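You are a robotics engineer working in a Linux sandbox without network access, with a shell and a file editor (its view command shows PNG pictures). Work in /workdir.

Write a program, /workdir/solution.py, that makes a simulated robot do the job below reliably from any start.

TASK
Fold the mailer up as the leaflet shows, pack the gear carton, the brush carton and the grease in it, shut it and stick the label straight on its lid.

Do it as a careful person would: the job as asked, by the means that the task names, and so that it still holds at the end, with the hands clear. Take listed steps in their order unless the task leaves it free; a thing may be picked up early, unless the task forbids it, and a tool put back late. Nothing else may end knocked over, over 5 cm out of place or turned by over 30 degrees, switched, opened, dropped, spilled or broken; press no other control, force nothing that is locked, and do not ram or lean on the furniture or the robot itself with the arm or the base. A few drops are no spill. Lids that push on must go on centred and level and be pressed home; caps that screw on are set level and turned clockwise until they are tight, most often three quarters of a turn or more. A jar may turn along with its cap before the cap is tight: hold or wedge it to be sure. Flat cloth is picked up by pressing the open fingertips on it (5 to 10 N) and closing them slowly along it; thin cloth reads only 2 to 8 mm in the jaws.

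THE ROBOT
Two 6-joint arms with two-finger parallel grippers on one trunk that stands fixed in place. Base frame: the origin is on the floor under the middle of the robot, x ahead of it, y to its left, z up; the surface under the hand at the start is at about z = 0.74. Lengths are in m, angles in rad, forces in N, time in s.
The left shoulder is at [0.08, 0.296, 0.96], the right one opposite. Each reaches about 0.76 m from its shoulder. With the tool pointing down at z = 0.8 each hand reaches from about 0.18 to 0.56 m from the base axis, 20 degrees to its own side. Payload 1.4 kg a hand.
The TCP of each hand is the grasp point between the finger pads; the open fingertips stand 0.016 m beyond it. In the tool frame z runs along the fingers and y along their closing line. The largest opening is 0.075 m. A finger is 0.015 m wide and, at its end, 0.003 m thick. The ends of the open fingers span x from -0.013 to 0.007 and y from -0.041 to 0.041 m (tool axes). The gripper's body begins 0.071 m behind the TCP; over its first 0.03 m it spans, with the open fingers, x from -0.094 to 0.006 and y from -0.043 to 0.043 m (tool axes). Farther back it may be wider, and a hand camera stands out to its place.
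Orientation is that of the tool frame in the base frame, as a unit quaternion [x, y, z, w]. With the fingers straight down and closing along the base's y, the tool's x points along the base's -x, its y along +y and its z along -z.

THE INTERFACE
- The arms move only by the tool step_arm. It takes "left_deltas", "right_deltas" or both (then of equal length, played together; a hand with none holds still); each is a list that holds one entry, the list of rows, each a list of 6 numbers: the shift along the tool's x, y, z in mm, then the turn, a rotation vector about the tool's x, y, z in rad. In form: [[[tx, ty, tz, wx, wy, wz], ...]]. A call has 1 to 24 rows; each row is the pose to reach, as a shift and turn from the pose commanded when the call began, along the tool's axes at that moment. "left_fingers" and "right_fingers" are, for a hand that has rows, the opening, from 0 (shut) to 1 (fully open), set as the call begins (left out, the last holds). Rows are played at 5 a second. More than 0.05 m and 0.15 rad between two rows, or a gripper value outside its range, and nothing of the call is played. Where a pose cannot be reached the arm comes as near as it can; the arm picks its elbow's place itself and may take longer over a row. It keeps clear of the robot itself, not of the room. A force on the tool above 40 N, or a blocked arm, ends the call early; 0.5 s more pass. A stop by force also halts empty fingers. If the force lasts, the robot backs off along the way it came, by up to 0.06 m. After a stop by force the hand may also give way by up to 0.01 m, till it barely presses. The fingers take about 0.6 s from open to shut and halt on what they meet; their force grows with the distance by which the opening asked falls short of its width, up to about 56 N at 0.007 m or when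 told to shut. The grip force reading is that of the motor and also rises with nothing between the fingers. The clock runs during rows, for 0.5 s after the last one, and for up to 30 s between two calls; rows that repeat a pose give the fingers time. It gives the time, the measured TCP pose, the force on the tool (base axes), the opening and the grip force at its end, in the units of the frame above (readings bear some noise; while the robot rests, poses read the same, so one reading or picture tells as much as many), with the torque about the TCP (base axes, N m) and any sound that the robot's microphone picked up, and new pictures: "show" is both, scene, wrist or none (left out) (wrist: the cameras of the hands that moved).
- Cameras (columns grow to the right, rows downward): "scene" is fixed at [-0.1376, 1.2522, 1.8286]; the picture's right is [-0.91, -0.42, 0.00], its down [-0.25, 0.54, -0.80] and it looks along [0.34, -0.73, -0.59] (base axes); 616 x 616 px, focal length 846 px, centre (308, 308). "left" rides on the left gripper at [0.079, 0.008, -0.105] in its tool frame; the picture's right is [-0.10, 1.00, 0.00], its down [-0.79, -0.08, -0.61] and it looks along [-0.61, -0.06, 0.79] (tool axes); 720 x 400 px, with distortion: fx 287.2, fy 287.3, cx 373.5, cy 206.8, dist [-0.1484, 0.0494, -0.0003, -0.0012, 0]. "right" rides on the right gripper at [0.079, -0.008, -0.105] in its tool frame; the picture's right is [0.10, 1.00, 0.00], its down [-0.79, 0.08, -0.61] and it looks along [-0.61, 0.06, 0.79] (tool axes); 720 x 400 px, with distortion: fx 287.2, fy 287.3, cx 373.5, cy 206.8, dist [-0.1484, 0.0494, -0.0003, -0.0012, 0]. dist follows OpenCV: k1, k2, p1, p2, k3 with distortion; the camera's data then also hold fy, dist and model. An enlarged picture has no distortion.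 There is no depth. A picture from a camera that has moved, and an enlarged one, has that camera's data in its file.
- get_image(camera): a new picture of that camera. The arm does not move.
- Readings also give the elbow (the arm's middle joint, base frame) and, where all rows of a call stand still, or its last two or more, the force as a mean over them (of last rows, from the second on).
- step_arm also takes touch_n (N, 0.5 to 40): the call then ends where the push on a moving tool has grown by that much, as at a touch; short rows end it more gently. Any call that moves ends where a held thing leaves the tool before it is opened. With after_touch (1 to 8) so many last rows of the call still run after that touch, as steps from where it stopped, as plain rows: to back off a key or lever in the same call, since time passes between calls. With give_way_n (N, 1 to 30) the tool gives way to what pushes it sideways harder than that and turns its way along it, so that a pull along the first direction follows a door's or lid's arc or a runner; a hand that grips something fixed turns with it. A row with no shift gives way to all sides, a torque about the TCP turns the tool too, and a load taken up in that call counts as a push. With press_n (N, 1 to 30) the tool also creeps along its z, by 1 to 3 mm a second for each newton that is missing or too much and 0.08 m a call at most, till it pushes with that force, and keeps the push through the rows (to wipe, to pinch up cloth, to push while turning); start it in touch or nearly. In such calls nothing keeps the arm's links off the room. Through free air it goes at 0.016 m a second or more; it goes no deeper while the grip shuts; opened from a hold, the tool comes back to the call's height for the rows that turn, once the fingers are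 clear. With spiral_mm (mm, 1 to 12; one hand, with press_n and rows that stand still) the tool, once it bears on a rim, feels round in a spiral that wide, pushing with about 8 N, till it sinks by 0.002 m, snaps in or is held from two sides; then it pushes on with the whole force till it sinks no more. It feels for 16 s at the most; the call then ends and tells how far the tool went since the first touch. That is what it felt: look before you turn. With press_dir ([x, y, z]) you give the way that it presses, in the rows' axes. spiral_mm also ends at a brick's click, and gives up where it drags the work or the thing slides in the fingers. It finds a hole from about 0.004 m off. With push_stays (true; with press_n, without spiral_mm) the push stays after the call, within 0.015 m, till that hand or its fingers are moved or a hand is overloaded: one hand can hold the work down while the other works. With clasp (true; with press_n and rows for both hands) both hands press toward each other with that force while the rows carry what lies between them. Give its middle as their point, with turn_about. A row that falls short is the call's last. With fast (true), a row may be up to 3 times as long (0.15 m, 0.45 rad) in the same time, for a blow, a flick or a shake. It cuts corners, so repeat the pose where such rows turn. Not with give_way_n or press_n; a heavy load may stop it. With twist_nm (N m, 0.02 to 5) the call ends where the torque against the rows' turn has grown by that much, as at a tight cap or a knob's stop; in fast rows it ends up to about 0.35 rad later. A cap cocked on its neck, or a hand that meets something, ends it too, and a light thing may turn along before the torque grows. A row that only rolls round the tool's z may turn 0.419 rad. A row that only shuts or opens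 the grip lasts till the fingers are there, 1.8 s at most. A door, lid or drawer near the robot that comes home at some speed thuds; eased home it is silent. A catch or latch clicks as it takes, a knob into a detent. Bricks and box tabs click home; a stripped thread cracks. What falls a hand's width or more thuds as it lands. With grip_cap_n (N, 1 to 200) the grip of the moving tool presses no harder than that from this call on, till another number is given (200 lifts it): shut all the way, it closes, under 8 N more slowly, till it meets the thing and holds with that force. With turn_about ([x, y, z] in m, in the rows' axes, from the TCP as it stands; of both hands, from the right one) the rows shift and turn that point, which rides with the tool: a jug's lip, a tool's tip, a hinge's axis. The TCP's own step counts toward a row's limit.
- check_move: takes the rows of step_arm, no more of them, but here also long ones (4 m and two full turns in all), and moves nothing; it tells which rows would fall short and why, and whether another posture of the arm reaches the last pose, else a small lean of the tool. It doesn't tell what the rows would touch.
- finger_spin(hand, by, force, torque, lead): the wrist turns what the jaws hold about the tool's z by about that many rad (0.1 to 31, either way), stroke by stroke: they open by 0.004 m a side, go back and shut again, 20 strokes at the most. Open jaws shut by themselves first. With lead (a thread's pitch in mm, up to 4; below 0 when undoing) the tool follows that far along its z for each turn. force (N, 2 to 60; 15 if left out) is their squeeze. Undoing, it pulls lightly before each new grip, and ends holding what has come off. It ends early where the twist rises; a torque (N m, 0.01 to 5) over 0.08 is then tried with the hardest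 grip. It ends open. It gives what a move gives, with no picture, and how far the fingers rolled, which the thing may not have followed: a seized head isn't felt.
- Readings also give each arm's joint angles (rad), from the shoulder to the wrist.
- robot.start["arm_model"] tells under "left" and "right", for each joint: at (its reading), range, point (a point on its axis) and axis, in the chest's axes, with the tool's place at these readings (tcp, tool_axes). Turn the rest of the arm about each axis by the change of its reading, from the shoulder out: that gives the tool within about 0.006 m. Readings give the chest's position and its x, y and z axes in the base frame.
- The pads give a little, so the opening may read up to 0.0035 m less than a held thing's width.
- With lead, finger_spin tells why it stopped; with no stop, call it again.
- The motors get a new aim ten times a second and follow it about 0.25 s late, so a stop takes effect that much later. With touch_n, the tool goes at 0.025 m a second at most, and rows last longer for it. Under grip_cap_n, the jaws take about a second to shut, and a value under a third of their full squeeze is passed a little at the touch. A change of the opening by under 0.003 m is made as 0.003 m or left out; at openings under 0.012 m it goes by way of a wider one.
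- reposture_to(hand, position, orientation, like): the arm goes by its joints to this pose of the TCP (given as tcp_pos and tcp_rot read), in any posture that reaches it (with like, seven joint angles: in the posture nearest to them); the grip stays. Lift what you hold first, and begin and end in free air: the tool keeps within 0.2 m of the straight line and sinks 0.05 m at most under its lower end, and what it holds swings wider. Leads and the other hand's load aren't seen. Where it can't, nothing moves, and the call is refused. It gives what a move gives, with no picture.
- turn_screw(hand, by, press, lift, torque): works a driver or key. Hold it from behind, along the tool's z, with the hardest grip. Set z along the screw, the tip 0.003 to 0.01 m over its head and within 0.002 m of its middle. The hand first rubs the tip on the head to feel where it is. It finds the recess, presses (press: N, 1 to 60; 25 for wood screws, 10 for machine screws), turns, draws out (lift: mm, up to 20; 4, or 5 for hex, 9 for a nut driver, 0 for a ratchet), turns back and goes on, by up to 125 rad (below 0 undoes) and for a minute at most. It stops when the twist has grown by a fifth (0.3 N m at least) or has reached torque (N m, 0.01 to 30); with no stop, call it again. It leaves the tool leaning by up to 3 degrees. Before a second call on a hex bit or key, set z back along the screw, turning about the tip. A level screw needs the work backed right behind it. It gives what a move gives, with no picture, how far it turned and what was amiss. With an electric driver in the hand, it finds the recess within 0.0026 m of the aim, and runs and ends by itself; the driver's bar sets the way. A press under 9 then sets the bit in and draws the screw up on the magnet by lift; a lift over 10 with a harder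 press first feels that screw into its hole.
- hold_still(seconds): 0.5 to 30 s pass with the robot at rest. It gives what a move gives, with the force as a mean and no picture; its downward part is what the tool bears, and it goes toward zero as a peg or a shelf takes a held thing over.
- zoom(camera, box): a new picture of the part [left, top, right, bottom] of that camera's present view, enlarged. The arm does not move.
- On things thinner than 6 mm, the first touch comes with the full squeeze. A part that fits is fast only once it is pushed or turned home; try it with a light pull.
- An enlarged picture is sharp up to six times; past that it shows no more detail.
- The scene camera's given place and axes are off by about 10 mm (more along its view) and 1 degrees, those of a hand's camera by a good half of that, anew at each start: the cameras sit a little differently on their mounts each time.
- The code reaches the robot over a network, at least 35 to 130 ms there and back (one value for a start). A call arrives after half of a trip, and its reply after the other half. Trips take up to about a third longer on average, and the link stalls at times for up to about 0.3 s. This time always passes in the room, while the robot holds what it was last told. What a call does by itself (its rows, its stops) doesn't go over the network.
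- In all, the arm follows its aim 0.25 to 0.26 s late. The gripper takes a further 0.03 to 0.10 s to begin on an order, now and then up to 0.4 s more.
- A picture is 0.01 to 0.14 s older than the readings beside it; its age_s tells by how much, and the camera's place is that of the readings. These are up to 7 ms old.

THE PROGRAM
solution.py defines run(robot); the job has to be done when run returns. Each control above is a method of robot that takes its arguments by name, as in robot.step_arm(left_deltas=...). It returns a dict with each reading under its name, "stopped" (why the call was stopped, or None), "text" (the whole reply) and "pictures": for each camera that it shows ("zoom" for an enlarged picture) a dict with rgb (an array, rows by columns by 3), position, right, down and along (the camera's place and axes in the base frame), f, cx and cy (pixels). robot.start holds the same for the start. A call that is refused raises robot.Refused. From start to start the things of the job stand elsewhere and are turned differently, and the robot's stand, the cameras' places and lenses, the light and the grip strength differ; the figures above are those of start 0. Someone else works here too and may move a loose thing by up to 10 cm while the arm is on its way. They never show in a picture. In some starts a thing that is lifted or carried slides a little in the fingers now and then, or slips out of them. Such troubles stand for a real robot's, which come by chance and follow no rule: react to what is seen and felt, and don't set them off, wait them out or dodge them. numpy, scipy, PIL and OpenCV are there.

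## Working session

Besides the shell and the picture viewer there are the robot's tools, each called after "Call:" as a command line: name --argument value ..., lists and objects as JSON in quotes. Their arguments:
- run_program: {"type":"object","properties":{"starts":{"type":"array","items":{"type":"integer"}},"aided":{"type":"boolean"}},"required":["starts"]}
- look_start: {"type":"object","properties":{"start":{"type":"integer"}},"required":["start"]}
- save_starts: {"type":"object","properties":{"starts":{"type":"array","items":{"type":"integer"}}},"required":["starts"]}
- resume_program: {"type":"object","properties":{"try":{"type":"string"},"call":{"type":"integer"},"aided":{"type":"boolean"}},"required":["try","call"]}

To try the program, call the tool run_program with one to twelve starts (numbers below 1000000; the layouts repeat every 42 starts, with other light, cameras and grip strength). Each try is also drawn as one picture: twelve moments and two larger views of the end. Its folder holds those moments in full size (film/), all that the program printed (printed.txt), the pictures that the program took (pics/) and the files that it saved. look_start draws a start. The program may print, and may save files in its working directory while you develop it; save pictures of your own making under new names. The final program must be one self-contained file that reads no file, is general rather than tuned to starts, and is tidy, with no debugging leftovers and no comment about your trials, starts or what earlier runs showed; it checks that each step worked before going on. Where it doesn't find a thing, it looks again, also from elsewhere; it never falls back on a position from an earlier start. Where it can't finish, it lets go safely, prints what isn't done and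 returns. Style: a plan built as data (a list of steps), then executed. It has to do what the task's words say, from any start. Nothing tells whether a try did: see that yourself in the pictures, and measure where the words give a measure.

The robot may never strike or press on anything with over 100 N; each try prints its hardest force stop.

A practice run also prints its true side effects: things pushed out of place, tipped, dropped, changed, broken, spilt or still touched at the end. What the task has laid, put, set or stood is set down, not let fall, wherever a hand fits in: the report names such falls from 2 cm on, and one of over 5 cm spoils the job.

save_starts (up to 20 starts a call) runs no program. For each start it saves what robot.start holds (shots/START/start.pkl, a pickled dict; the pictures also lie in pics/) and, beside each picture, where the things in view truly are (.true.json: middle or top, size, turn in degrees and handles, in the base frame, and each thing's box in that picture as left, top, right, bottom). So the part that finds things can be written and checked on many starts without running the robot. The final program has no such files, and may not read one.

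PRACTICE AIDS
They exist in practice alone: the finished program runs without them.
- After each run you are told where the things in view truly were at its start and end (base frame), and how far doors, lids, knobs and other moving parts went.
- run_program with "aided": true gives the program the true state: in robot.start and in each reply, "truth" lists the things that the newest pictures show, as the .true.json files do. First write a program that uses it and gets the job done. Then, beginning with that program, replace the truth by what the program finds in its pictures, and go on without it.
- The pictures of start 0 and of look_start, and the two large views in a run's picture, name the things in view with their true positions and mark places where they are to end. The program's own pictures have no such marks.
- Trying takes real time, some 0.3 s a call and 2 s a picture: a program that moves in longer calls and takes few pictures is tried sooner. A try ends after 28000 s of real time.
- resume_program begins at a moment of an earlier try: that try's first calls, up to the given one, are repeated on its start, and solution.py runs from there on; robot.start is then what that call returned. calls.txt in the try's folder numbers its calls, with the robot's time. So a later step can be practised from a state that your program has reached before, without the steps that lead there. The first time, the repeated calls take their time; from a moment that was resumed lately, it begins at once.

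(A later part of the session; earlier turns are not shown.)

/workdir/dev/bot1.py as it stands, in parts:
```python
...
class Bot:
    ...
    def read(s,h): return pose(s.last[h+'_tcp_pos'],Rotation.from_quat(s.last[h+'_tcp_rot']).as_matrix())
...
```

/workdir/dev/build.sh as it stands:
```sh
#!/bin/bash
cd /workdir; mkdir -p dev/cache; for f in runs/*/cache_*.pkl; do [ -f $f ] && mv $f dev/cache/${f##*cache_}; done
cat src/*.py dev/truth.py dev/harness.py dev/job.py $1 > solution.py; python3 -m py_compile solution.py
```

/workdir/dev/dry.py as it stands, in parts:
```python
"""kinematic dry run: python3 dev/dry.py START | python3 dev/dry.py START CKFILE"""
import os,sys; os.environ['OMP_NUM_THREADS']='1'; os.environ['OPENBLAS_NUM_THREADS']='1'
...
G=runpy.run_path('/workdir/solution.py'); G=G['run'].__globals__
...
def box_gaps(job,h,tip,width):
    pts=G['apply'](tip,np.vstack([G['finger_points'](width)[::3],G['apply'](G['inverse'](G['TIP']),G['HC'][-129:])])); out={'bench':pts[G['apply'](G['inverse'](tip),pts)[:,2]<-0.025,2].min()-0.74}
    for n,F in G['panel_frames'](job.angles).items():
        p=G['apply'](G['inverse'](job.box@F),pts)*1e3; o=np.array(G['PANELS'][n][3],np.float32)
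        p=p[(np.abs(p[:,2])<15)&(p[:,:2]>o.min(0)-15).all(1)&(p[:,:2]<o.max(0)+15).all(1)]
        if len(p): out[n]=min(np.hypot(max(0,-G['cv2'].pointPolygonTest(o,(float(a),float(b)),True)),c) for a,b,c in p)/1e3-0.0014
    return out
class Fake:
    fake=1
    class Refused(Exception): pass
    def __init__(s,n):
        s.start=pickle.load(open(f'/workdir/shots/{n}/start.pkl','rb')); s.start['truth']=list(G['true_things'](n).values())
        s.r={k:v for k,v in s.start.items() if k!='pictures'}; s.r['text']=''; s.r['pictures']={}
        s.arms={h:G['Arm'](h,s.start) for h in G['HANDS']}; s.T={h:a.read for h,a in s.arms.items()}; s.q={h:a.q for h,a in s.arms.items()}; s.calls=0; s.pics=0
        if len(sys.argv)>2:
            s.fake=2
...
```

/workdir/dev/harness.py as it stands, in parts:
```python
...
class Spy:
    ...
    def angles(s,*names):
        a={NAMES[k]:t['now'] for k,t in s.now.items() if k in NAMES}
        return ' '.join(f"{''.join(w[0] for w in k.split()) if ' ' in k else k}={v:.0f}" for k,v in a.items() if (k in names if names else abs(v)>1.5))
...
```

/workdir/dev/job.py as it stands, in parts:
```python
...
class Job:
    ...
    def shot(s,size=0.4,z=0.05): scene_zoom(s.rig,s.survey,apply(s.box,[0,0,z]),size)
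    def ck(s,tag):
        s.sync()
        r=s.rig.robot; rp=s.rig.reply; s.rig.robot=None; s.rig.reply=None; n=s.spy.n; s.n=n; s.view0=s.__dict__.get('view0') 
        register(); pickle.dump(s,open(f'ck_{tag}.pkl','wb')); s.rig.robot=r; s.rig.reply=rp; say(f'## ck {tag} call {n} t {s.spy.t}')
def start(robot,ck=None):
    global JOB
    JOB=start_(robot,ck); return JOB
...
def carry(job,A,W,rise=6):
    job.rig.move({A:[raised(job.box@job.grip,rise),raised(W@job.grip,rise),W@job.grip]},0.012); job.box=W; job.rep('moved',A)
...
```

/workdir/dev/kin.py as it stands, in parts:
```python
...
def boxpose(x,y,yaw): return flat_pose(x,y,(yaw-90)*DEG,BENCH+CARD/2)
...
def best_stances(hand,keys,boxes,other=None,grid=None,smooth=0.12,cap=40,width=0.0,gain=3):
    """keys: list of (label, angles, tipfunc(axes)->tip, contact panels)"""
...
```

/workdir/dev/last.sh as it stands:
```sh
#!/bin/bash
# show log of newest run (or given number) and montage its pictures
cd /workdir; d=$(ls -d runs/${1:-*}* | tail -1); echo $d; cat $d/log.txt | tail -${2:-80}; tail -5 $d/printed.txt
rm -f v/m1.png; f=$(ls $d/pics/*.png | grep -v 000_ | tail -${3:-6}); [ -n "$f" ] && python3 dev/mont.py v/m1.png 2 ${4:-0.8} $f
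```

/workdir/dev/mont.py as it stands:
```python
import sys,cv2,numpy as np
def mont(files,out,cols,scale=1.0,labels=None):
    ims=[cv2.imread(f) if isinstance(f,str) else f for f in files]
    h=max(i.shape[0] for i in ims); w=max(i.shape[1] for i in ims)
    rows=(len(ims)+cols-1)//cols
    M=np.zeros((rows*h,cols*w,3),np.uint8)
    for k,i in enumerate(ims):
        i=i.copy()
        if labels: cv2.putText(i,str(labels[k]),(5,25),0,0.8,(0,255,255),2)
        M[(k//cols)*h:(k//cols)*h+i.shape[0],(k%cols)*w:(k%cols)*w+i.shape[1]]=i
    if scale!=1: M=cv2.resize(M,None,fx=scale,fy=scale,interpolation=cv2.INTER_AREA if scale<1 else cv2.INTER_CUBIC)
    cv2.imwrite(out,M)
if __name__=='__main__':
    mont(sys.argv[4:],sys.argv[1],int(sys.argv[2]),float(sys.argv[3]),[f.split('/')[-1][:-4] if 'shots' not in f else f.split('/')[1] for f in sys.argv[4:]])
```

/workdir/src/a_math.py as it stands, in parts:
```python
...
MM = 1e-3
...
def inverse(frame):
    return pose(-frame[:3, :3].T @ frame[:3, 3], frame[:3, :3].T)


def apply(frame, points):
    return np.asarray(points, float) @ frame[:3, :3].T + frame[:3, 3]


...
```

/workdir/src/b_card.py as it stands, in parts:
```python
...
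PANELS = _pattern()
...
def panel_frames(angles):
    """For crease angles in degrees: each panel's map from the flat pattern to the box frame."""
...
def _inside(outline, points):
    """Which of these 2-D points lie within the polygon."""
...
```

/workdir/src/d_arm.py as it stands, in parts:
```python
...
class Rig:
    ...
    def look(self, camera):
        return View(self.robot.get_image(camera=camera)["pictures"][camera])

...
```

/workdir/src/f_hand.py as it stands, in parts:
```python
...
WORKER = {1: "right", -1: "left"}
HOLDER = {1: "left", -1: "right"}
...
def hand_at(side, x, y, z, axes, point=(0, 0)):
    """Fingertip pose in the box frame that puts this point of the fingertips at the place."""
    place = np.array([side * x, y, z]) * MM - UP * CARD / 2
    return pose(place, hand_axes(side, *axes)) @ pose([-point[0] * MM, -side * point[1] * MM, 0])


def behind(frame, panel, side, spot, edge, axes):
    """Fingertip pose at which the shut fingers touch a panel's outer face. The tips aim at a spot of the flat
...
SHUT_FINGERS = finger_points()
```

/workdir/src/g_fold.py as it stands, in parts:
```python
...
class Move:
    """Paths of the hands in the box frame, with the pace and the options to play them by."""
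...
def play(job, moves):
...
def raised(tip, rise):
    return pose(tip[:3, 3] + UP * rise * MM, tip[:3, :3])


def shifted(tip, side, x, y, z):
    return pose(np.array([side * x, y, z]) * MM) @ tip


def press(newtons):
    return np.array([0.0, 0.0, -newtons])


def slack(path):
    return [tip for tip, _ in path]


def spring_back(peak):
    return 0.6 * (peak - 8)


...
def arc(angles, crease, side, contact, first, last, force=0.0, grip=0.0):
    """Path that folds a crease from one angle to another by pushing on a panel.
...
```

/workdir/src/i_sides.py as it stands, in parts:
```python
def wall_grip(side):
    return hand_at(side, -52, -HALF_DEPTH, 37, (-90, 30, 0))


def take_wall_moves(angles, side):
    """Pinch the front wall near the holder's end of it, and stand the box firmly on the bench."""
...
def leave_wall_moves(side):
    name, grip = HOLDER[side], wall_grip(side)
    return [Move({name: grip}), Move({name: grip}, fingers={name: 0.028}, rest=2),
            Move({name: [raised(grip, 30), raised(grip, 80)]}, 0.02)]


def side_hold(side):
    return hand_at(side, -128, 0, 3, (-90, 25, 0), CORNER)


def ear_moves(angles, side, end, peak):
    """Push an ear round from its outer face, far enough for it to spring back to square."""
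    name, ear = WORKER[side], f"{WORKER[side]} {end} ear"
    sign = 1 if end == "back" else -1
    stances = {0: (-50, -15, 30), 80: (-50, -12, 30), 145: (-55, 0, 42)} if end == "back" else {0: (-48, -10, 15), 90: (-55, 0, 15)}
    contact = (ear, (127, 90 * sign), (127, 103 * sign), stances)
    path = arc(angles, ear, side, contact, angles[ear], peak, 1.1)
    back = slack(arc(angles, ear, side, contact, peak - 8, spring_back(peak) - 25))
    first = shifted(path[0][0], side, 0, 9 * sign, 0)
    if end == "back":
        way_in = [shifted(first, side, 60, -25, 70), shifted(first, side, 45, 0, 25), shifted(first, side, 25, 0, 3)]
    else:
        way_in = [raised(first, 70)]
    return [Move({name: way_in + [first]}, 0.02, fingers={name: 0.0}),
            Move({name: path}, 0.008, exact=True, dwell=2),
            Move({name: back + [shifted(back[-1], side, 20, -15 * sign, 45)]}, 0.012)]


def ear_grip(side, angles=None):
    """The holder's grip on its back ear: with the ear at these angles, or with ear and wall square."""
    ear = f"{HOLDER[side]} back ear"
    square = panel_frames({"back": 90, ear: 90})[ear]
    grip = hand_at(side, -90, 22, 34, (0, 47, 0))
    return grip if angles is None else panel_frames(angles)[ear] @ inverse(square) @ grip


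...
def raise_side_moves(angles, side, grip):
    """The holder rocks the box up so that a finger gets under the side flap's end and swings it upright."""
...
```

```bash
cd /workdir && ls runs | tail -5; ls runs/042_start25 runs/042_start25/film; tail -30 runs/042_start25/log.txt | cut -c1-260; cat runs/042_start25/printed.txt | tail -5; ls start0/pics
```

```text
040_start25
041_start25
042_start25
043_start25
044_start25
runs/042_start25:
calls.txt
ck_raised.pkl
ck_taken.pkl
film
film.png
log.txt
pics
printed.txt
solution.py

runs/042_start25/film:
00_369s.png
01_369s.png
02_384s.png
03_384s.png
04_384s.png
05_384s.png
06_405s.png
07_405s.png
08_405s.png
09_405s.png
10_417s.png
11_417s.png
. R [96 23 34] m [2 1 1] F [0.2 -0.3 0.4] w 1.9 54 raw [2, 3] | box [-2 4 -2] 1 0 rbe=74 rfe=78 lt=72 li=106 lo=90 lfe=90
. R [97 22 34] m [1 1 1] F [0.3 -0.8 0.7] w 28.1 0 raw [2, 1] | box [-2 4 -2] 1 0 rbe=74 rfe=78 lt=72 li=106 lo=90 lfe=90
. R [97 24 125] m [1 0 0] F [0. -0. -0.] w 28.1 0 raw [3, 1] | box [-2 4 -2] 0 0 lt=72 li=106 lo=90 lfe=90 rbe=74 rfe=78 front=83 back=88
. R [190 -42 141] m [0 2 -1] F [-0.2 0.4 -0.8] w 28.1 0 raw [2, 3] | box [-2 4 -2] 0 0 lt=72 li=106 lo=90 lfe=90 front=83 back=88 rfe=78
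. L [-187 -39 88] m [-3 -1 52] F [-23.6 -33.5 59.4] w 0.0 42 raw [2, 1] | box [-2 4 -2] 0 0 lt=72 lfe=90 lo=90 li=106 rfe=78 rbe=74 front=83
free raw [2, 1] | box [0 0 0] 0 0 lt=72 lfe=90 lo=90 li=106 rfe=78
. L [-90 -4 21] m [0 0 50] F [-8.8 -29.5 44.7] w 30.0 0 raw [1, 2] | box [0 0 0] 0 0 lo=90 li=106 lfe=90 lt=72 front=83 back=88
. L [-91 -4 2] m [1 0 29] F [-4.5 -18.9 27.9] w 29.4 0 raw [27, 1] | box [0 0 0] 0 0 lo=90 li=106 lfe=90 lt=72 front=83 back=88
. L [-85 1 3] m [-5 -4 29] F [-6.3 -21.9 30.3] w 8.4 54 raw [21, 2] | box [5 2 0] 1 0 lo=90 li=107 lfe=90 lt=73 front=83 back=87 lid=2 rfe=78
. L [-84 1 2] m [-6 -4 30] F [-5.4 -21.6 22.3] w 8.4 54 raw [31, 2] | box [5 3 0] 0 0 lo=90 li=107 lfe=90 lt=73 front=83 back=87 lid=2 rfe=78
## ck taken call 174 t 391.1
. R [233 -8 65] m [0 2 -1] F [-0.5 0.6 -1.1] w 0.0 42 raw [31, 1] | box [5 2 0] 0 0 lo=90 li=107 lfe=90 lt=73 front=83 back=87
. L [-86 2 3] m [-8 -6 29] F [-12.7 -28.3 38.6] w 8.4 54 raw [23, 2] | box [5 3 0] 13 8 lo=90 li=107 lfe=90 lt=73 front=83 back=87
. R [212 -9 22] m [-1 3 3] F [-0.1 0.4 -0.2] w 0.0 41 raw [22, 2] | box [5 5 -1] 14 8 lo=90 li=107 lfe=90 lt=73 front=83 back=87
. L [-83 4 1] m [-7 -8 31] F [-5.6 -23.5 24.6] w 8.4 54 R [208 -7 21] m [-2 1 3] F [-0.4 -0.9 2. ] w 0.0 41 raw [32, 2] | box [6 6 -1] 0 0 lo=90 li=107 lfe=90 ri=8 lt=74 rt=8 ro=12 front=83 back=87 rfe=78
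. R [94 -7 108] m [1 0 0] F [-1. -0. -0.1] w 0.0 42 raw [32, 5] | box [7 6 -1] 0 0 lo=90 li=106 lfe=90 ri=6 lt=74 rt=7 rfe=89 ro=88 front=83
## ck raised call 180 t 403.8
. R [135 -5 103] m [-3 1 0] F [-0.8 1. -1.4] w 56.4 0 raw [30, 2] | box [6 6 -1] 0 0 lo=90 li=106 lfe=90 lt=74 ri=5 lbe=90 rt=5 ro=84 rfe=88
. R [91 -5 89] m [1 1 1] F [-1.4 0. -1.5] w 56.2 0 raw [31, 2] | box [6 6 -1] 0 0 lo=90 li=106 lfe=90 ri=13 lt=74 rt=43 lbe=90 rfe=90 ro=90
. R [82 -4 59] m [-4 0 -1] F [-0.1 0.4 -3. ] w 56.4 0 raw [31, 4] | box [6 6 -1] 0 0 lo=90 li=106 lfe=90 rt=82 ri=16 lt=74 rfe=90 ro=90 lbe=90 rbe=90
. R [80 -2 44] m [-4 -2 -1] F [0.6 -0.8 -1.6] w 48.3 0 raw [29, 3] | box [6 6 -1] 0 0 lo=90 li=106 lfe=90 rt=88 ri=31 rfe=90 ro=90 lt=74 lbe=90 rbe=90
. R [78 -2 32] m [-1 -2 -1] F [0. -0.7 -2.1] w 42.1 0 raw [31, 4] | box [7 7 -1] 0 0 lo=90 li=106 ri=43 lfe=90 rfe=90 rt=90 ro=90 lt=74 lbe=90 rbe=90
. R [82 -1 23] m [-1 -2 -3] F [-0.2 0. -3.2] w 35.6 1 raw [29, 4] | box [7 7 -1] 0 0 lo=90 ri=56 li=106 rfe=90 lfe=90 ro=90 rt=91 lt=74 lbe=90 rbe=90
. R [86 -2 20] m [-3 -1 -3] F [-0.5 0.6 -3. ] w 25.9 1 raw [30, 3] | box [7 7 -1] 0 0 rfe=90 lo=90 ri=68 li=106 ro=90 lfe=90 rt=92 lt=74 lbe=90 rbe=90
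    return job.rig.move({name: to_world(job, path) for name, path in paths.items()}, pace, fingers, **options)
           ~~~~~~~~~~~~^^^^^^^^^^^^^^^^^^^^^^^^^^^^^^^^^^^^^^^^^^^^^^^^^^^^^^^^^^^^^^^^^^^^^^^^^^^^^^^^^^^^^^^
  File "solution.py", line 618, in move
    raise Failed(reply["stopped"] or "a hand fell short of its path")
<run_path>.Failed: stopped in row 3 (right hand): the held thing left the tool; the commanded pose is now the measured one
000_left.json
000_left.png
000_right.json
000_right.png
000_scene.json
000_scene.png
```

View /workdir/start0/pics/000_scene.png

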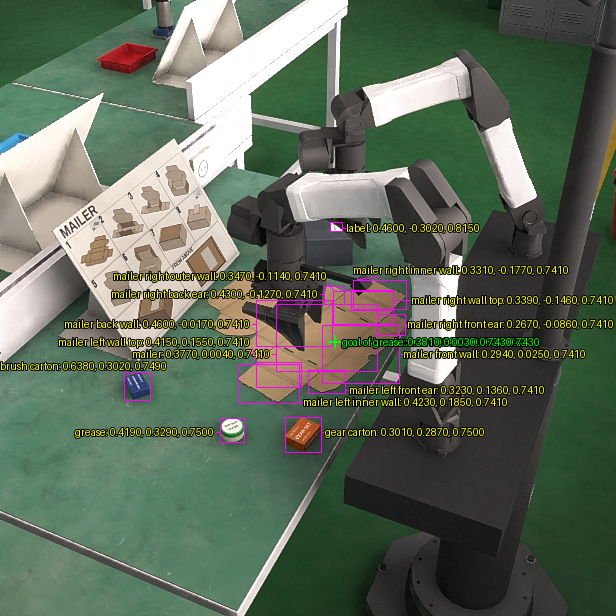

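```bash
cd /workdir && python3 - <<'EOF'
import re
s=open('dev/dry.py').read()
s=s.replace("    for n,F in G['panel_frames'](job.angles).items():","""    for n,t in THINGS.items():
        p=G['apply'](G['inverse'](G['flat_pose'](*t['centre'][:2],t['yaw']*np.pi/180,t['centre'][2])),pts); out[n]=np.linalg.norm((np.abs(p)-np.array(t['size'])/2).clip(0),axis=1).min()-0.005
    for n,F in G['panel_frames'](job.angles).items():""")
s=s.replace("class Fake:","THINGS={n:t for n,t in G['true_things'](int(sys.argv[1])).items() if n in('label feeder','gear carton','brush carton','grease')}\nclass Fake:")
open('dev/dry.py','w').write(s)
EOF
cat runs/033_start25/calls.txt | sed -n 50,56p; tail -12 runs/033_start25/log.txt | cut -c1-220; cat runs/034_start25/solution.py | tail -22; cat runs/034_start25/log.txt | cut -c1-220 | head -50
```

```text
50 116.1 s get_image
51 118.5 s step_arm
52 120.0 s step_arm
53 124.3 s step_arm
54 124.3 s get_image
. R [190 4 17] m [0 2 -4] F [-0. 0.2 -1.1] w 36 raw [1, 2] | box [0 0 0] 1 0 rfe=-4
. R [187 1 4] m [3 5 1] F [0.1 0. -14.9] w 36 raw [1, 17] | box [0 0 0] 1 0 rfe=-4
. L [-61 242 46] m [-1 -3 -3] F [0.4 0.2 -0.1] w 0 raw [2, 16] | box [0 0 1] 1 0 rfe=-4
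. L [-58 46 184] m [3 -2 3] F [0.3 -1. 0.3] w 0 raw [4, 16] | box [0 0 1] 6 3 ro=2 rfe=-4 lid=8
. L [-50 -51 72] m [0 -2 -3] F [0.7 -1.1 -2.5] w 0 raw [2, 17] | box [0 0 0] 1 0 lid=15 front=83 rbe=-7 lfe=-4 rfe=-4
. L [-130 128 155] m [1 0 1] F [0. 0.1 -0.1] w 0 raw [1, 16] | box [0 0 1] 1 0 rfe=-4 lid=4
. L [-201 -21 150] m [1 1 0] F [0.2 -0. -0.1] w 0 raw [2, 17] | box [0 0 1] 1 0 rfe=-4 lfe=-4
seen raw [2, 17] | box [0 0 1] 1 0 lfe=-4
. R [188 6 10] m [2 0 2] F [0.1 0.2 0.1] w 36 raw [1, 1] | box [0 0 1] 1 0 lfe=-4
. R [189 7 85] m [1 -1 0] F [-0. 0.3 -0.5] w 36 raw [2, 9] | box [0 0 1] 1 0 lfe=-4
walls raw [1, 2] | box [0 0 0] 1 0 rfe=-4 lfe=-4
## ck walls call 54 t 124.3
def carry(job,A,W,rise=6):
    job.rig.move({A:[raised(job.box@job.grip,rise),raised(W@job.grip,rise),W@job.grip]},0.012); job.box=W; job.rep('moved',A)
def peek(job,*cams):
    for c in cams: job.rig.look(c); job.sync(); job.rep('seen '+c)

def ready(job,s): play(job,[Move({WORKER[s]:hand_at(s,210,-30,140,(0,10,15))})])
def run(robot):
    job=start(robot,'/workdir/runs/033_start25/ck_walls.pkl'); rig=job.rig; s=-1
    job.angles.update(front=83,back=78,lid=4)
    ready(job,-s)
    play(job,take_wall_moves(job.angles,s)); job.grip=wall_grip(s); carry(job,HOLDER[s],boxpose(0.43,0.02,0),1); play(job,leave_wall_moves(s))
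    ready(job,-s); job.look(); job.rep('posed')
    for s in (-1,1):
        play(job,hold_down(HOLDER[s],side_hold(s),52)); ready(job,s)
        for end in ('back','front'):
            play(job,ear_moves(job.angles,s,end,146)); job.angles[f'{WORKER[s]} {end} ear']=84
        ready(job,s); play(job,lift_off(HOLDER[s],side_hold(s))); ready(job,-s)
    park(rig); job.look(); job.rep('ears'); job.shot(0.35); job.ck('ears')
    s=-1
    play(job,take_wall_moves(job.angles,s)); ready(job,s); job.ck('taken')
    play(job,raise_side_moves(job.angles,s)); job.angles['left outer']=91; job.shot(0.35)
    play(job,roll_side_moves(job.angles,s)); peek(job,'left'); job.shot(0.35)
. R [210 -26 145] m [0 -4 -5] F [-0.4 0.1 -2. ] w 36 raw [0, 5] | box [0 0 0] 1 0 rfe=-4 lid=4 front=83
. R [51 -65 68] m [1 3 -1] F [0.1 0. 0.1] w 32 raw [1, 1] | box [0 0 0] 1 0 rfe=-4 front=83 back=79 lid=4 lfe=-4
. R [51 -63 37] m [1 1 0] F [0.2 0. 0.1] w 32 raw [1, 1] | box [0 0 0] 1 0 rfe=-4 front=83 back=79 lid=4 lfe=-4
. R [51 -58 37] m [1 2 0] F [0.2 0.1 0. ] w 3 raw [0, 3] | box [-2 -4 1] 1 0 rfe=-4 front=90 back=77 lid=4 lfe=-4
. R [51 -58 37] m [1 2 0] F [-0. 0.3 -8.3] w 3 raw [1, 9] | box [-2 -4 1] 0 0 rfe=-4 front=91 back=77 lid=4 lfe=-4
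moved R [51 -59 37] m [1 2 0] F [0.1 0.2 0.2] w 3 raw [1, 2] | box [-1 -3 1] 1 0 rfe=-4 front=90 back=75 lid=3 lfe=-4
. R [51 -59 37] m [1 2 0] F [0.1 0.2 0.1] w 3 raw [1, 2] | box [-1 -3 1] 1 0 rfe=-4 front=90 back=75 lid=3 lfe=-4
. R [52 -58 37] m [0 2 0] F [0.2 -0.1 0.5] w 28 raw [1, 1] | box [-1 -3 1] 0 0 rfe=-4 front=83 back=75 lid=3 lfe=-4
. R [51 -56 115] m [1 -1 2] F [0.2 -0.1 0.7] w 28 raw [1, 1] | box [-1 -3 1] 0 0 rfe=-4 front=83 lid=3 back=75
. R [211 -30 139] m [-1 0 1] F [-0.1 -0. 0.2] w 28 raw [1, 4] | box [-1 -3 1] 0 0 rfe=-4 lid=3 front=83
posed raw [1, 4] | box [0 0 0] 0 0 rfe=-4 lid=3 front=83
. R [122 -3 17] m [0 3 -3] F [0. 0.1 -0.9] w 52 raw [1, 1] | box [0 0 0] 0 0 rfe=-4 front=83 back=75 lid=3
. R [125 -4 5] m [-2 4 0] F [-0.3 0. -15.1] w 51 raw [1, 17] | box [0 0 0] 0 0 rfe=-4 front=83 back=75 lid=3
. L [-211 -29 141] m [1 -1 -1] F [0.4 0.3 -1.3] w 0 raw [4, 17] | box [0 0 0] 0 0 rfe=-4 front=83 back=75 lfe=-4
. L [-127 88 31] m [0 0 -1] F [-0.1 -0.2 0.1] w 0 raw [4, 17] | box [0 0 0] 0 0 rfe=-4
. L [-63 44 41] m [1 -5 -2] F [0.4 0.3 0.1] w 0 raw [2, 17] | box [0 0 0] 0 0 lbe=137 rfe=-4 back=67
. L [-137 21 85] m [1 1 0] F [0.7 0.3 -0.5] w 0 raw [4, 18] | box [0 0 0] 0 0 rfe=-4 lbe=79
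. L [-128 -86 31] m [3 -2 1] F [0.6 -0.1 -0.7] w 0 raw [1, 18] | box [0 0 0] 0 0 lfe=-4 rfe=-4
. L [-67 -34 36] m [2 3 2] F [0.3 -0.9 0.7] w 0 raw [1, 18] | box [0 0 0] 0 0 lfe=138 rfe=-4 front=72 lbe=79
. L [-135 -18 84] m [0 0 -1] F [0.1 0.1 -0.6] w 0 raw [5, 17] | box [0 0 0] 0 0 rfe=-4 lfe=79 lbe=79
. L [-210 -29 140] m [0 -1 0] F [0.1 -0. -0.2] w 0 raw [4, 16] | box [0 0 0] 0 0 rfe=-4 front=72 back=67
. R [122 0 12] m [1 0 2] F [0.2 0.1 0.4] w 52 raw [1, 1] | box [0 0 0] 1 0 rfe=-4 front=72 back=67
. R [122 -1 87] m [0 1 -2] F [-0.1 0.2 -0.8] w 52 raw [2, 1] | box [0 0 0] 1 0 rfe=-4 lid=3 front=72 back=67
. R [211 -30 140] m [-1 0 0] F [0. -0. 0.1] w 52 raw [2, 2] | box [0 0 0] 1 0 rfe=-4 lfe=79
. L [-121 1 13] m [-1 -1 0] F [-0.3 -0. 0.3] w 52 raw [1, 1] | box [0 0 0] 1 0 lfe=79 lbe=79 front=72 back=67 rfe=-4
. L [-125 -1 4] m [2 1 2] F [0.1 -0.3 -14.2] w 52 raw [13, 1] | box [0 0 0] 0 0 lfe=79 lbe=79 front=72 back=67 rfe=-4
. R [212 -30 140] m [-2 0 0] F [-0. -0. 0.] w 52 raw [14, 2] | box [0 0 0] 0 0 lfe=79 lbe=79 front=72 back=67 rfe=-4
. R [128 89 30] m [-1 -1 1] F [-0.5 -0.3 0.9] w 0 raw [15, 8] | box [0 0 0] 0 0 lfe=79 lbe=79
. R [61 42 42] m [0 -1 -3] F [-0.9 0.9 -1.1] w 0 raw [15, 2] | box [0 0 0] 0 0 rbe=136 lfe=79 lbe=79 back=68
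. R [136 20 83] m [0 1 2] F [0.7 -0.4 0.8] w 0 raw [14, 2] | box [0 0 0] 0 0 lfe=79 lbe=79 rbe=76
. R [127 -90 31] m [-1 2 1] F [0.1 0.2 0.4] w 0 raw [14, 1] | box [0 0 0] 0 0 rfe=-4 lfe=79 lbe=79
. R [67 -33 36] m [-1 4 2] F [-0.3 -0.6 0.3] w 0 raw [14, 1] | box [0 0 0] 0 0 rfe=136 lfe=79 lbe=79 front=72 rbe=76
. R [137 -18 82] m [-2 1 1] F [-0.2 -0.1 0.3] w 0 raw [15, 1] | box [0 0 0] 0 0 lfe=79 lbe=79 rfe=78 rbe=76
. R [211 -30 139] m [-1 0 1] F [0.2 -0.2 0.9] w 0 raw [15, 1] | box [0 0 0] 0 0 lfe=79 lbe=79 front=72 back=68
. L [-121 1 13] m [-1 -1 0] F [-0. 0.1 0.1] w 52 raw [2, 1] | box [0 0 0] 1 0 lfe=79 lbe=79 front=72 back=68
. L [-122 0 87] m [0 0 -1] F [0.4 0.4 -1. ] w 52 raw [1, 1] | box [0 0 0] 1 0 lfe=79 lbe=79 front=72 lid=3 back=68
. L [-211 -31 141] m [1 1 -1] F [0.2 0.1 -0.4] w 52 raw [1, 1] | box [0 0 0] 1 0 lfe=79 rfe=78
ears raw [2, 1] | box [0 0 0] 1 0 lfe=79 lbe=79 rfe=78
## ck ears call 103 t 253.3
. R [53 -64 68] m [-1 1 -1] F [-0.3 0.2 -0.8] w 32 raw [1, 1] | box [0 0 0] 1 0 rfe=78 front=72 rbe=76 back=68 lfe=79 lid=3
. R [53 -66 37] m [-1 3 0] F [0.4 -0.1 0.7] w 32 raw [1, 1] | box [0 0 0] 1 0 rfe=78 front=72 rbe=76 back=68 lfe=79 lid=3
. R [52 -59 37] m [0 2 0] F [0.1 0.1 0.1] w 3 raw [2, 2] | box [-3 -4 1] 1 0 rfe=78 front=90 rbe=76 back=69 lfe=79 lid=3
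. R [53 -59 38] m [-1 2 -1] F [-0.3 0.2 -8.6] w 3 raw [1, 10] | box [-2 -4 1] 0 0 rfe=78 front=90 rbe=76 back=69 lfe=79 lid=3
. L [-209 -31 140] m [-1 1 0] F [-0.3 0.1 0.1] w 52 raw [1, 9] | box [-2 -4 1] 1 0 rfe=78 front=90 rbe=76 back=69 lfe=79
## ck taken call 108 t 265.2
. L [-230 0 64] m [-1 0 0] F [-1.1 -1.3 1.2] w 0 raw [1, 9] | box [-2 -4 1] 0 0 rfe=78 front=90 rbe=76 back=69
. R [57 -58 50] m [-1 2 1] F [-0.1 0.2 0.1] w 3 raw [1, 2] | box [0 -3 1] 14 7 rfe=78 front=86 ro=4 rbe=76 back=69
. L [-212 0 25] m [2 0 0] F [0.8 0.4 -0.8] w 0 raw [2, 1] | box [0 -3 1] 14 7 rfe=78 front=86 ro=4 rbe=76 lfe=79 lbe=78
. R [56 -58 38] m [-4 1 -1] F [-0.7 0.2 -9.2] w 3 L [-206 1 26] m [1 -1 -1] F [1.6 0.3 -0.1] w 0 raw [2, 9] | box [3 -2 0] 1 0 li=5 rfe=78 front=90 lt=6 lo=10 rbe=76 lfe=79 lbe=78
. L [-96 3 110] m [0 -3 -2] F [0.8 -0.7 0.1] w 0 raw [4, 8] | box [3 -2 0] 0 0 li=8 rfe=78 lt=22 front=90 lo=75 lfe=88 lbe=83 rbe=76
```

```bash
cd /workdir && cat dev/lib.py; cat > dev/t12.py <<'EOF'
exec(open('/workdir/dev/kin.py').read())
import sys
end=sys.argv[1]; sign=1 if end=='back' else -1; ear=f'right {end} ear'
base={'front':90,'back':75,'lid':3}
if end=='front': base['right back ear']=90
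keys=[]
for a in (-8,20,50,80,110,135,162):
    ang={**base,ear:a}
    if end=='back' and a>120: ang['back']=70
    def fn(ax,ang=ang):
        F=panel_frames(ang)[ear]
        t=behind(F,ear,1,(133,78*sign),(133,92*sign),ax)
        p=apply(inverse(F)@t,SHUT_FINGERS); d=np.where(_inside(PANELS[ear][3],p[:,:2]/MM),p[:,2],-1)
        return t if d.max()>-0.5 and SHUT_FINGERS[d.argmax(),2]>-0.024 else None
    keys.append((a,ang,fn,(ear,'right outer','floor')))
grid=[(f,p,r) for f in range(-75,121,15) for p in (-15,0,15,30,45,55) for r in range(-30,46,15)]
best_stances('right',keys,[boxpose(0.42,0.06,-10),boxpose(0.43,0.0,8)],('left',wall_grip(1)),grid)
EOF
export OMP_NUM_THREADS=1 OPENBLAS_NUM_THREADS=1; (time python3 dev/t12.py back > /tmp/o1) 2>&1 | grep real & python3 dev/t12.py front > /tmp/o2; wait; cat /tmp/o1 /tmp/o2
```

```text
import os; os.environ['OMP_NUM_THREADS']='1'; os.environ['OPENBLAS_NUM_THREADS']='1'
import json,pickle,glob,sys
sys.path.insert(0,'/workdir/dev')
from mont import mont
for f in sorted(glob.glob('/workdir/src/*.py')): exec(compile(open(f).read(),f,'exec'))
exec(open('/workdir/dev/truth.py').read())
real	0m17.994s
-8 (0, 30, 45) 40p (best 40, n 21)
20 (0, 30, 30) 40rt (best 40, n 50)
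50 (0, 30, 30) 40rw (best 40, n 91)
80 (0, 30, 30) 40rw (best 40, n 97)
110 (0, 45, 30) 40p (best 40, n 49)
135 (0, 45, 30) 40p (best 40, n 30)
162 (0, 45, 30) 37back (best 39, n 8)
-8 (105, 45, 0) 406 (best 40, n 67)
20 (105, 45, 0) 386 (best 40, n 110)
50 (105, 45, 0) 406 (best 40, n 139)
80 (105, 45, 0) 406 (best 40, n 114)
110 (105, 45, 0) 40rbe (best 40, n 54)
135 (105, 45, 0) 40rbe (best 40, n 17)
162 (105, 45, 0) 32aa (best 35, n 2)
```

```bash
cd /workdir && python3 - <<'EOF'
s=open('src/i_sides.py').read()
a=s.index('def side_hold'); b=s.index('def ear_grip')
s=s[:a]+'''def ear_moves(angles, side, end, peak):
    """Push an ear round from its outer face, far enough for it to spring back to square."""
    name, ear = WORKER[side], f"{WORKER[side]} {end} ear"
    sign = 1 if end == "back" else -1
    stances = {0: (0, 30, 40), 70: (0, 32, 30), 120: (0, 45, 30)} if end == "back" else {0: (100, 45, 0)}
    contact = (ear, (133, 78 * sign), (133, 92 * sign), stances)
    path = arc(angles, ear, side, contact, angles[ear], peak, 1.0)
    back = slack(arc(angles, ear, side, contact, peak - 8, spring_back(peak) - 25))
    first = shifted(path[0][0], side, 0, 9 * sign, 0)
    if end == "back":
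        way_in = [shifted(first, side, 60, -25, 70), shifted(first, side, 45, 0, 25), shifted(first, side, 25, 0, 3)]
    else:
        way_in = [raised(first, 70)]
    return [Move({name: way_in + [first]}, 0.02, fingers={name: 0.0}),
            Move({name: path}, 0.008, exact=True, dwell=2),
            Move({name: back + [shifted(back[-1], side, 20, -15 * sign, 55)]}, 0.012)]


'''+s[b:]
open('src/i_sides.py','w').write(s)
EOF
cat > dev/e1.py <<'EOF'

def ready(job,s): play(job,[Move({WORKER[s]:hand_at(s,190,-40,140,(0,30,15))})])
def aim(job,h): return inverse(job.box)@job.rig.arms[h].aim
def run(robot):
    job=start(robot,'/workdir/runs/033_start25/ck_walls.pkl'); rig=job.rig
    job.angles.update(front=83,back=78,lid=4)
    for s in (1,-1):
        H,W=HOLDER[s],WORKER[s]
        ready(job,s); ready(job,-s)
        play(job,take_wall_moves(job.angles,s)); job.angles['front']=90
        if s==1: job.grip=wall_grip(s); carry(job,H,boxpose(0.42,0.06,0),1); play(job,[Move({H:(job.grip,press(8))})])
        job.look(); job.angles['front']=90
        for end in ('back','front'):
            play(job,ear_moves(job.angles,s,end,161)); job.angles[f'{W} {end} ear']=90
        ready(job,s)
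        if s==1: play(job,leave_wall_moves(s)); job.angles['front']=83
    job.look(); job.shot(0.35); job.ck('ears')
    play(job,raise_side_moves(job.angles,s,wall_grip(s))); job.angles['left outer']=48; ready(job,s)
    play(job,leave_wall_moves(s)); ready(job,-s); job.look(); job.shot(0.35); job.ck('raised')
EOF
dev/build.sh dev/e1.py && python3 dev/dry.py 25 1
```

```text
. joint r=20
. 
. 
. 
. L:front=-1
. L:front=-0
moved L:front=-1 L:left front ear=4
. L:front=-1
. R:right back ear=7
. R:right back ear=-1
. 
. R:right front ear=8
. R:right front ear=-1
. 
. 
. L:front=-1
. 
. 
. 
. 
. 
. 
. R:front=-1
. R:front=-0
. L:left back ear=7
. L:left back ear=-1
. 
. L:left front ear=8
. L:brush carton=2 L:left front ear=-1
. L:brush carton=2
. 
## ck ears call 92 t 100.69999999999997
. 
. R:front=-1
. 
. R:front=-1
. 
. 
. L:left inner=9
. R:front=-1
. 
. 
. 
## ck raised call 105 t 125.59999999999995

dry ok: calls 44 pics 2 t 126
```

```bash
cd /workdir && sed -i 's/boxpose(0.42,0.06,0)/boxpose(0.415,0.045,4)/' dev/e1.py && dev/build.sh dev/e1.py && python3 dev/dry.py 25 1 | grep -v '^\. *$'
```

```text
. joint r=20
. L:front=-1
. L:front=-0
moved L:front=-1 L:left front ear=2
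. L:front=-1
. R:label feeder=7 R:right back ear=7
. R:right back ear=-1
. R:right front ear=8
. R:right front ear=-1
. L:front=-1
. R:front=-1
. R:front=-0
. L:left back ear=7
. L:left back ear=-1
. L:left front ear=8
. L:left front ear=-1
## ck ears call 92 t 100.1
. body l=25
. body l=25 R:front=-1
. body l=25
. R:front=-1
. body l=23
. body l=22
. body l=18 L:left inner=9
. R:front=-1
## ck raised call 105 t 124.99999999999997

dry ok: calls 44 pics 2 t 125
```

Call:
resume_program --try "runs/033_start25" --call 54 --aided true

```text
start 25: the program ran to its end; ended at 277 s after 63 calls; force stops 0; side effects: none; picture: runs/045_start25/film.png
truly, at the start (base frame, m): mailer middle [0.378, 0.029, 0.741], turned -98.0 degrees; gear carton middle [0.332, 0.429, 0.75], turned 99.0 degrees; mailer inside top [0.382, 0.028, 0.743], turned -98.0 degrees; brush carton middle [0.478, 0.304, 0.749], turned 145.0 degrees; grease middle [0.57, 0.261, 0.75], turned 3.0 degrees; label middle [0.486, -0.283, 0.815], turned -114.0 degrees; label feeder middle [0.525, -0.3, 0.777], turned -114.0 degrees; mailer right inner wall middle [0.351, -0.156, 0.741], turned to 0.0 degrees (shut 90.0, open 0.0); mailer right wall top middle [0.356, -0.124, 0.741], turned to 0.0 degrees (shut 90.0, open 0.0); mailer right outer wall middle [0.361, -0.092, 0.741], turned to -0.0 degrees (shut 90.0, open 0.0); mailer right front ear middle [0.278, -0.072, 0.741], turned to -0.0 degrees (shut 90.0, open 0.0); mailer right back ear middle [0.445, -0.097, 0.741], turned to 0.0 degrees (shut 90.0, open 0.0); mailer left inner wall middle [0.405, 0.214, 0.741], turned to 0.0 degrees (shut 90.0, open 0.0); mailer right lid wing middle [0.532, -0.098, 0.741],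 turned to 0.0 degrees (shut 90.0, open 0.0)
truly, at the end (base frame, m): mailer middle [0.409, 0.038, 0.741], turned -86.0 degrees; gear carton middle [0.332, 0.429, 0.75], turned 99.0 degrees; mailer inside top [0.413, 0.038, 0.743], turned -86.0 degrees; brush carton middle [0.478, 0.304, 0.749], turned 145.0 degrees; grease middle [0.57, 0.261, 0.75], turned 3.0 degrees; label middle [0.486, -0.283, 0.815], turned -114.0 degrees; mailer left inner wall middle [0.396, 0.224, 0.743], turned to -0.0 degrees (shut 90.0, open 0.0); mailer right inner wall middle [0.422, -0.148, 0.743], turned to 0.3 degrees (shut 90.0, open 0.0); mailer left front ear middle [0.368, 0.124, 0.772], turned to 93.4 degrees (shut 90.0, open 0.0); mailer left wall top middle [0.398, 0.193, 0.742], turned to 0.0 degrees (shut 90.0, open 0.0); mailer right front ear middle [0.381, -0.053, 0.772], turned to 91.3 degrees (shut 90.0, open 0.0); mailer right wall top middle [0.42, -0.116, 0.742], turned to 0.1 degrees (shut 90.0, open 0.0); mailer left outer wall middle [0.401, 0.16, 0.742], turned to 0.8 degrees (shut 90.0, open 0.0); mailer right outer wall middle [0.418, -0.084, 0.742], turned to 0.6 degrees (shut 90.0, open 0.0); mailer left lid wing middle [0.505, 0.148, 0.845], turned to 0.2 degrees (shut 90.0, open 0.0); mailer left back ear middle [0.449, 0.131, 0.777], turned to 90.5 degrees (shut 90.0, open 0.0)
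truly, parts that move: mailer right inner wall turns from 90 (shut) to 0 (open) degrees: 0 at the start, 0 to 0.4 on the way, 0.3 at the end; mailer right wall top turns from 90 (shut) to 0 (open) degrees: 0 at the start, -0.3 to 0.1 on the way, 0.1 at the end; mailer right outer wall turns from 90 (shut) to 0 (open) degrees: -0 at the start, -0.1 to 2.5 on the way, 0.6 at the end; mailer right front ear turns from 90 (shut) to 0 (open) degrees: -0 at the start, -16.8 to 166.2 on the way, 91.3 at the end; mailer right back ear turns from 90 (shut) to 0 (open) degrees: 0 at the start, -6.7 to 154.2 on the way, 87.3 at the end; mailer left inner wall turns from 90 (shut) to 0 (open) degrees: 0 at the start, 0 to 0 on the way, -0 at the end; mailer right lid wing turns from 90 (shut) to 0 (open) degrees: 0 at the start, 0 to 0.3 on the way, 0.3 at the end; mailer left front ear turns from 90 (shut) to 0 (open) degrees: -0 at the start, -16.8 to 164.4 on the way, 93.4 at the end
```

```bash
cd /workdir && dev/last.sh "" 50 2 0.8 | cut -c1-230
```

```text
runs/045_start25
. R [189 -40 138] m [1 0 2] F [0.3 -0.1 0.5] w 35.9 0 raw [0, 3] | box [0 0 0] 1 0 rfe=-4 front=83 lid=4
. L [-192 -39 139] m [2 -1 1] F [-0.4 -0.3 0.8] w 0.0 41 raw [0, 2] | box [0 0 0] 1 0 lfe=-4 rfe=-4
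. L [-53 -65 68] m [1 2 -1] F [-0.1 0. -0.2] w 32.1 0 raw [1, 1] | box [0 0 0] 1 0 lfe=-4 front=83 rfe=-4 back=79 lid=4
. L [-55 -65 37] m [3 2 0] F [0.1 0.1 -0.4] w 32.1 0 raw [1, 2] | box [0 0 0] 1 0 lfe=-4 front=83 back=79 rfe=-4
. L [-53 -59 37] m [1 3 0] F [0.3 0.4 -0.6] w 2.7 54 raw [4, 2] | box [1 -5 0] 1 0 lfe=-4 front=91 back=76 rfe=-4
. L [-53 -59 37] m [1 3 0] F [0.2 0.4 -8.5] w 2.7 54 raw [8, 1] | box [1 -5 0] 0 0 lfe=-4 front=91 back=76 rfe=-4
moved L [-50 -56 38] m [-2 0 -1] F [-0.3 0.1 -0.2] w 2.7 54 raw [2, 2] | box [5 -1 0] 2 1 lfe=-4 front=90 back=75
. L [-50 -56 37] m [-2 0 0] F [-0.3 0. -7.8] w 2.7 54 raw [8, 1] | box [5 -2 0] 1 1 lfe=-4 front=90 back=75
. R [132 99 25] m [1 -3 -1] F [0.6 -0.6 0.6] w 0.0 41 raw [8, 1] | box [0 0 0] 1 1 lfe=-4 front=90
. R [52 47 30] m [-1 -3 -3] F [-0.7 0.7 -1. ] w 0.0 42 raw [6, 2] | box [0 0 0] 1 0 rbe=152 lfe=-4 front=90 back=65 rfe=-4 lid=3
. R [134 12 86] m [-1 0 0] F [0.1 -0.3 0.3] w 0.0 42 raw [8, 2] | box [0 0 0] 1 0 lfe=-4 front=90 rbe=88 rfe=-4
. R [133 -77 21] m [0 1 1] F [0.2 0. 0.7] w 0.0 42 raw [8, 0] | box [0 0 0] 1 0 rfe=-4 lfe=-4 front=90 rbe=88
. R [53 -37 22] m [-1 5 1] F [-0.1 -0.6 0.3] w 0.0 42 raw [7, 2] | box [-1 1 0] 1 0 rfe=160 lfe=-4 front=90 rbe=88 back=65
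. R [132 -5 79] m [1 0 -1] F [0.2 -0. -0. ] w 0.0 42 raw [9, 1] | box [-1 1 0] 1 0 lfe=-4 front=90 rfe=91 rbe=88
. R [190 -40 140] m [0 0 0] F [-0. -0.1 0. ] w 0.0 41 raw [7, 5] | box [-1 1 0] 1 0 lfe=-4 front=90 back=65 rfe=91
. L [-53 -56 38] m [1 0 -1] F [0.5 0.2 -1. ] w 2.7 54 raw [1, 1] | box [0 1 0] 1 0 lfe=-4 front=90 back=65 rfe=91
. L [-52 -56 39] m [-1 -1 -2] F [0.5 0.3 -1.3] w 27.5 0 raw [1, 1] | box [0 1 0] 0 0 lfe=-4 front=83 back=65 rfe=91
. L [-53 -57 118] m [1 0 -1] F [0.4 0.2 -1. ] w 27.5 0 raw [2, 1] | box [0 1 0] 0 0 lfe=-4 front=83 rfe=91 lid=3
. L [-191 -40 141] m [1 0 -1] F [0.5 0.7 -1.1] w 27.5 0 raw [1, 1] | box [0 1 0] 0 0 lfe=-4 rfe=91
. R [190 -40 141] m [0 0 -1] F [-0.1 -0.3 0.1] w 0.0 42 raw [1, 2] | box [0 1 0] 0 0 lfe=-4 rfe=91
. R [52 -66 68] m [0 4 -1] F [-0.1 0.1 -0.2] w 32.1 0 raw [1, 1] | box [0 1 0] 0 0 rfe=91 front=83 rbe=88 lfe=-4 back=65
. R [52 -65 38] m [0 2 -1] F [-0. 0. -0.2] w 32.1 0 raw [1, 2] | box [0 1 0] 0 0 rfe=91 front=83 rbe=88 lfe=-4 back=65
. R [52 -59 38] m [0 3 -1] F [-0.4 0.6 -1.2] w 2.7 54 raw [1, 2] | box [-2 -5 1] 1 0 rfe=91 front=91 rbe=87 back=66 lfe=-4
. R [52 -59 39] m [0 2 -2] F [-0.5 0.4 -9.3] w 2.7 55 raw [0, 10] | box [-2 -5 1] 1 0 rfe=91 front=91 rbe=87 back=66 lfe=-4
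. L [-134 100 22] m [1 1 1] F [0.4 0.1 -0.5] w 0.0 42 raw [5, 9] | box [0 0 0] 1 0 rfe=91 front=91 rbe=87
. L [-51 51 30] m [1 -2 -2] F [1.2 1.3 -1.2] w 0.0 41 raw [2, 8] | box [0 1 0] 1 0 lbe=156 rfe=91 front=91 back=64 rbe=87 lid=3
. L [-133 16 89] m [0 1 2] F [-0.6 -0.3 1. ] w 0.0 42 raw [2, 10] | box [0 1 0] 1 0 rfe=91 front=91 lbe=91 lfe=-4 rbe=87
. L [-132 -77 24] m [0 1 -1] F [-0. 0.1 -0.1] w 0.0 41 raw [3, 10] | box [0 1 0] 0 0 lfe=-4 rfe=91 front=90 rbe=87 lbe=91
. L [-55 -36 22] m [2 4 1] F [1.2 -0.3 -0.8] w 0.0 42 raw [1, 8] | box [0 1 0] 0 0 lfe=160 rfe=91 front=90 lbe=91 rbe=87 back=64
. L [-132 -5 78] m [-1 0 0] F [-0.3 0. 0.2] w 0.0 42 raw [1, 9] | box [0 1 0] 0 0 rfe=91 front=90 lfe=93 lbe=90 rbe=87
. L [-190 -40 141] m [0 0 -1] F [0.3 0.3 -0.7] w 0.0 41 raw [1, 9] | box [1 1 0] 0 0 rfe=91 front=90 rbe=87 back=64 lfe=93
## ck ears call 103 t 247.8
. L [-237 -6 61] m [2 0 0] F [0.9 0.6 -0.8] w 0.0 42 raw [2, 9] | box [0 0 0] 1 0 rfe=91 front=90 rbe=87 back=64
. R [57 -57 51] m [-1 0 1] F [0. -0.2 0.5] w 2.4 54 raw [1, 2] | box [5 -2 1] 6 6 rfe=91 front=84 rbe=87 back=64
. L [-206 -5 22] m [-1 -1 0] F [-0.9 -0.5 0.8] w 0.0 42 raw [1, 2] | box [5 -1 1] 6 6 rfe=91 front=84 rbe=87 lfe=93 lbe=90
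. R [51 -55 40] m [1 -2 -3] F [0.2 0. -9. ] w 2.4 53 L [-199 -6 24] m [-3 0 -2] F [-0.6 -0.6 0.9] w 0.0 42 raw [1, 9] | box [-1 1 0] 0 0 rfe=91 front=90 rbe=87 lfe=93 lbe=90
. L [-83 -5 99] m [-4 -1 -1] F [-1.2 -1.5 1.5] w 0.0 41 raw [2, 9] | box [-1 1 0] 0 0 rfe=91 front=90 lfe=93 lbe=90 rbe=87
. L [-186 -7 54] m [0 1 0] F [0.2 0.1 0.1] w 0.0 42 raw [1, 10] | box [-1 1 0] 0 0 rfe=91 front=90 rbe=87 lfe=93 lbe=90
. L [-190 -38 140] m [0 -2 0] F [-0.3 -0.3 0.2] w 0.0 42 raw [1, 9] | box [-1 1 0] 0 0 rfe=91 front=90 rbe=87 back=64 lfe=93
. R [50 -55 40] m [2 -1 -3] F [0.4 0.1 -0.9] w 2.4 54 raw [1, 2] | box [-1 1 0] 1 0 rfe=91 front=90 rbe=87 back=64 lfe=93
. R [50 -56 39] m [2 -1 -2] F [0.2 0.2 -0.7] w 27.5 0 raw [2, 2] | box [-1 1 0] 0 0 rfe=91 front=83 rbe=87 back=64 lfe=93
. R [53 -57 117] m [-1 0 0] F [-0.1 -0. -0. ] w 27.5 0 raw [1, 1] | box [-1 1 1] 0 0 rfe=91 front=83 rbe=87 lfe=93 lid=3
. R [191 -40 140] m [-1 0 0] F [-0.3 0.3 -0.6] w 27.5 0 raw [0, 3] | box [-1 1 0] 0 0 lfe=93 rfe=91 lbe=90
## ck raised call 117 t 277.1
```

View /workdir/v/m1.png

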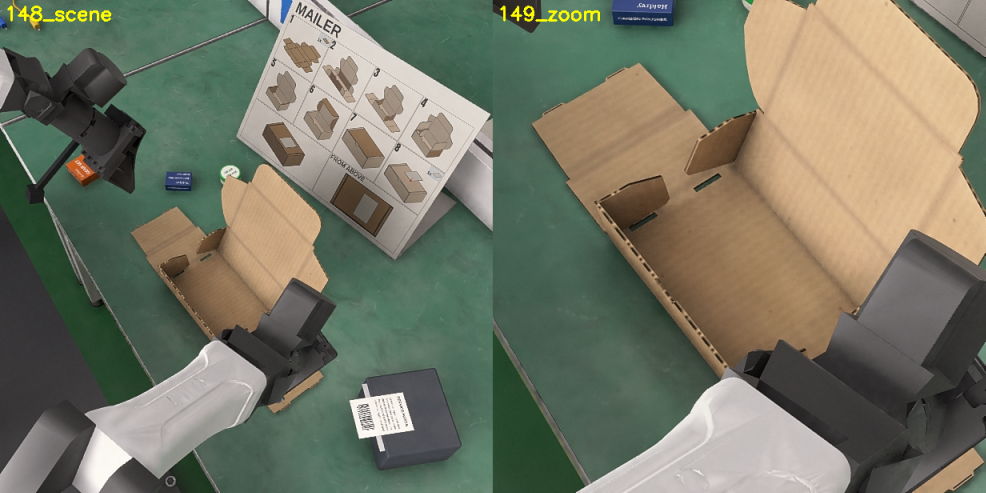

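```bash
cd /workdir && grep -n -A16 "def raise_side_moves" runs/034_start25/solution.py
```

```text
989:def raise_side_moves(angles, side):
990-    """The holder rocks the box up so that a finger gets under the side flap's end and swings it upright."""
991-    worker, holder, grip = WORKER[side], HOLDER[side], wall_grip(side)
992-    reach = HALF_LENGTH if angles[holder + " outer"] > 45 else 214
993-    rocked = hinge(np.array([-side * reach * MM, 0, -CARD / 2]), [0, -side, 0], np.arcsin(38 / (213 + reach)))
994-    contact = (worker + " inner", (200, 0), (212, 0), {15: (0, 35, 32), 55: (0, 35, 28), 90: (0, 35, 8)})
995-    path = arc(angles, worker + " outer", side, contact, 18, 91, 0.8, 0.8)
996-    under = shifted(path[0][0], side, 5, 0, 0)
997-    away = shifted(under, side, 22, 0, 0)
998-    return [Move({worker: [raised(away, 90), raised(away, 40)]}, fingers={worker: 0.0}),
999-            Move({holder: [grip, rocked @ grip]}, 0.005),
1000-            Move({worker: [away, under]}, 0.01),
1001-            Move({holder: [grip, (grip, press(8))], worker: path[0]}, 0.004),
1002-            Move({worker: path}, 0.014)]
1003-
1004-
1005-def roll_side_moves(angles, side):
```

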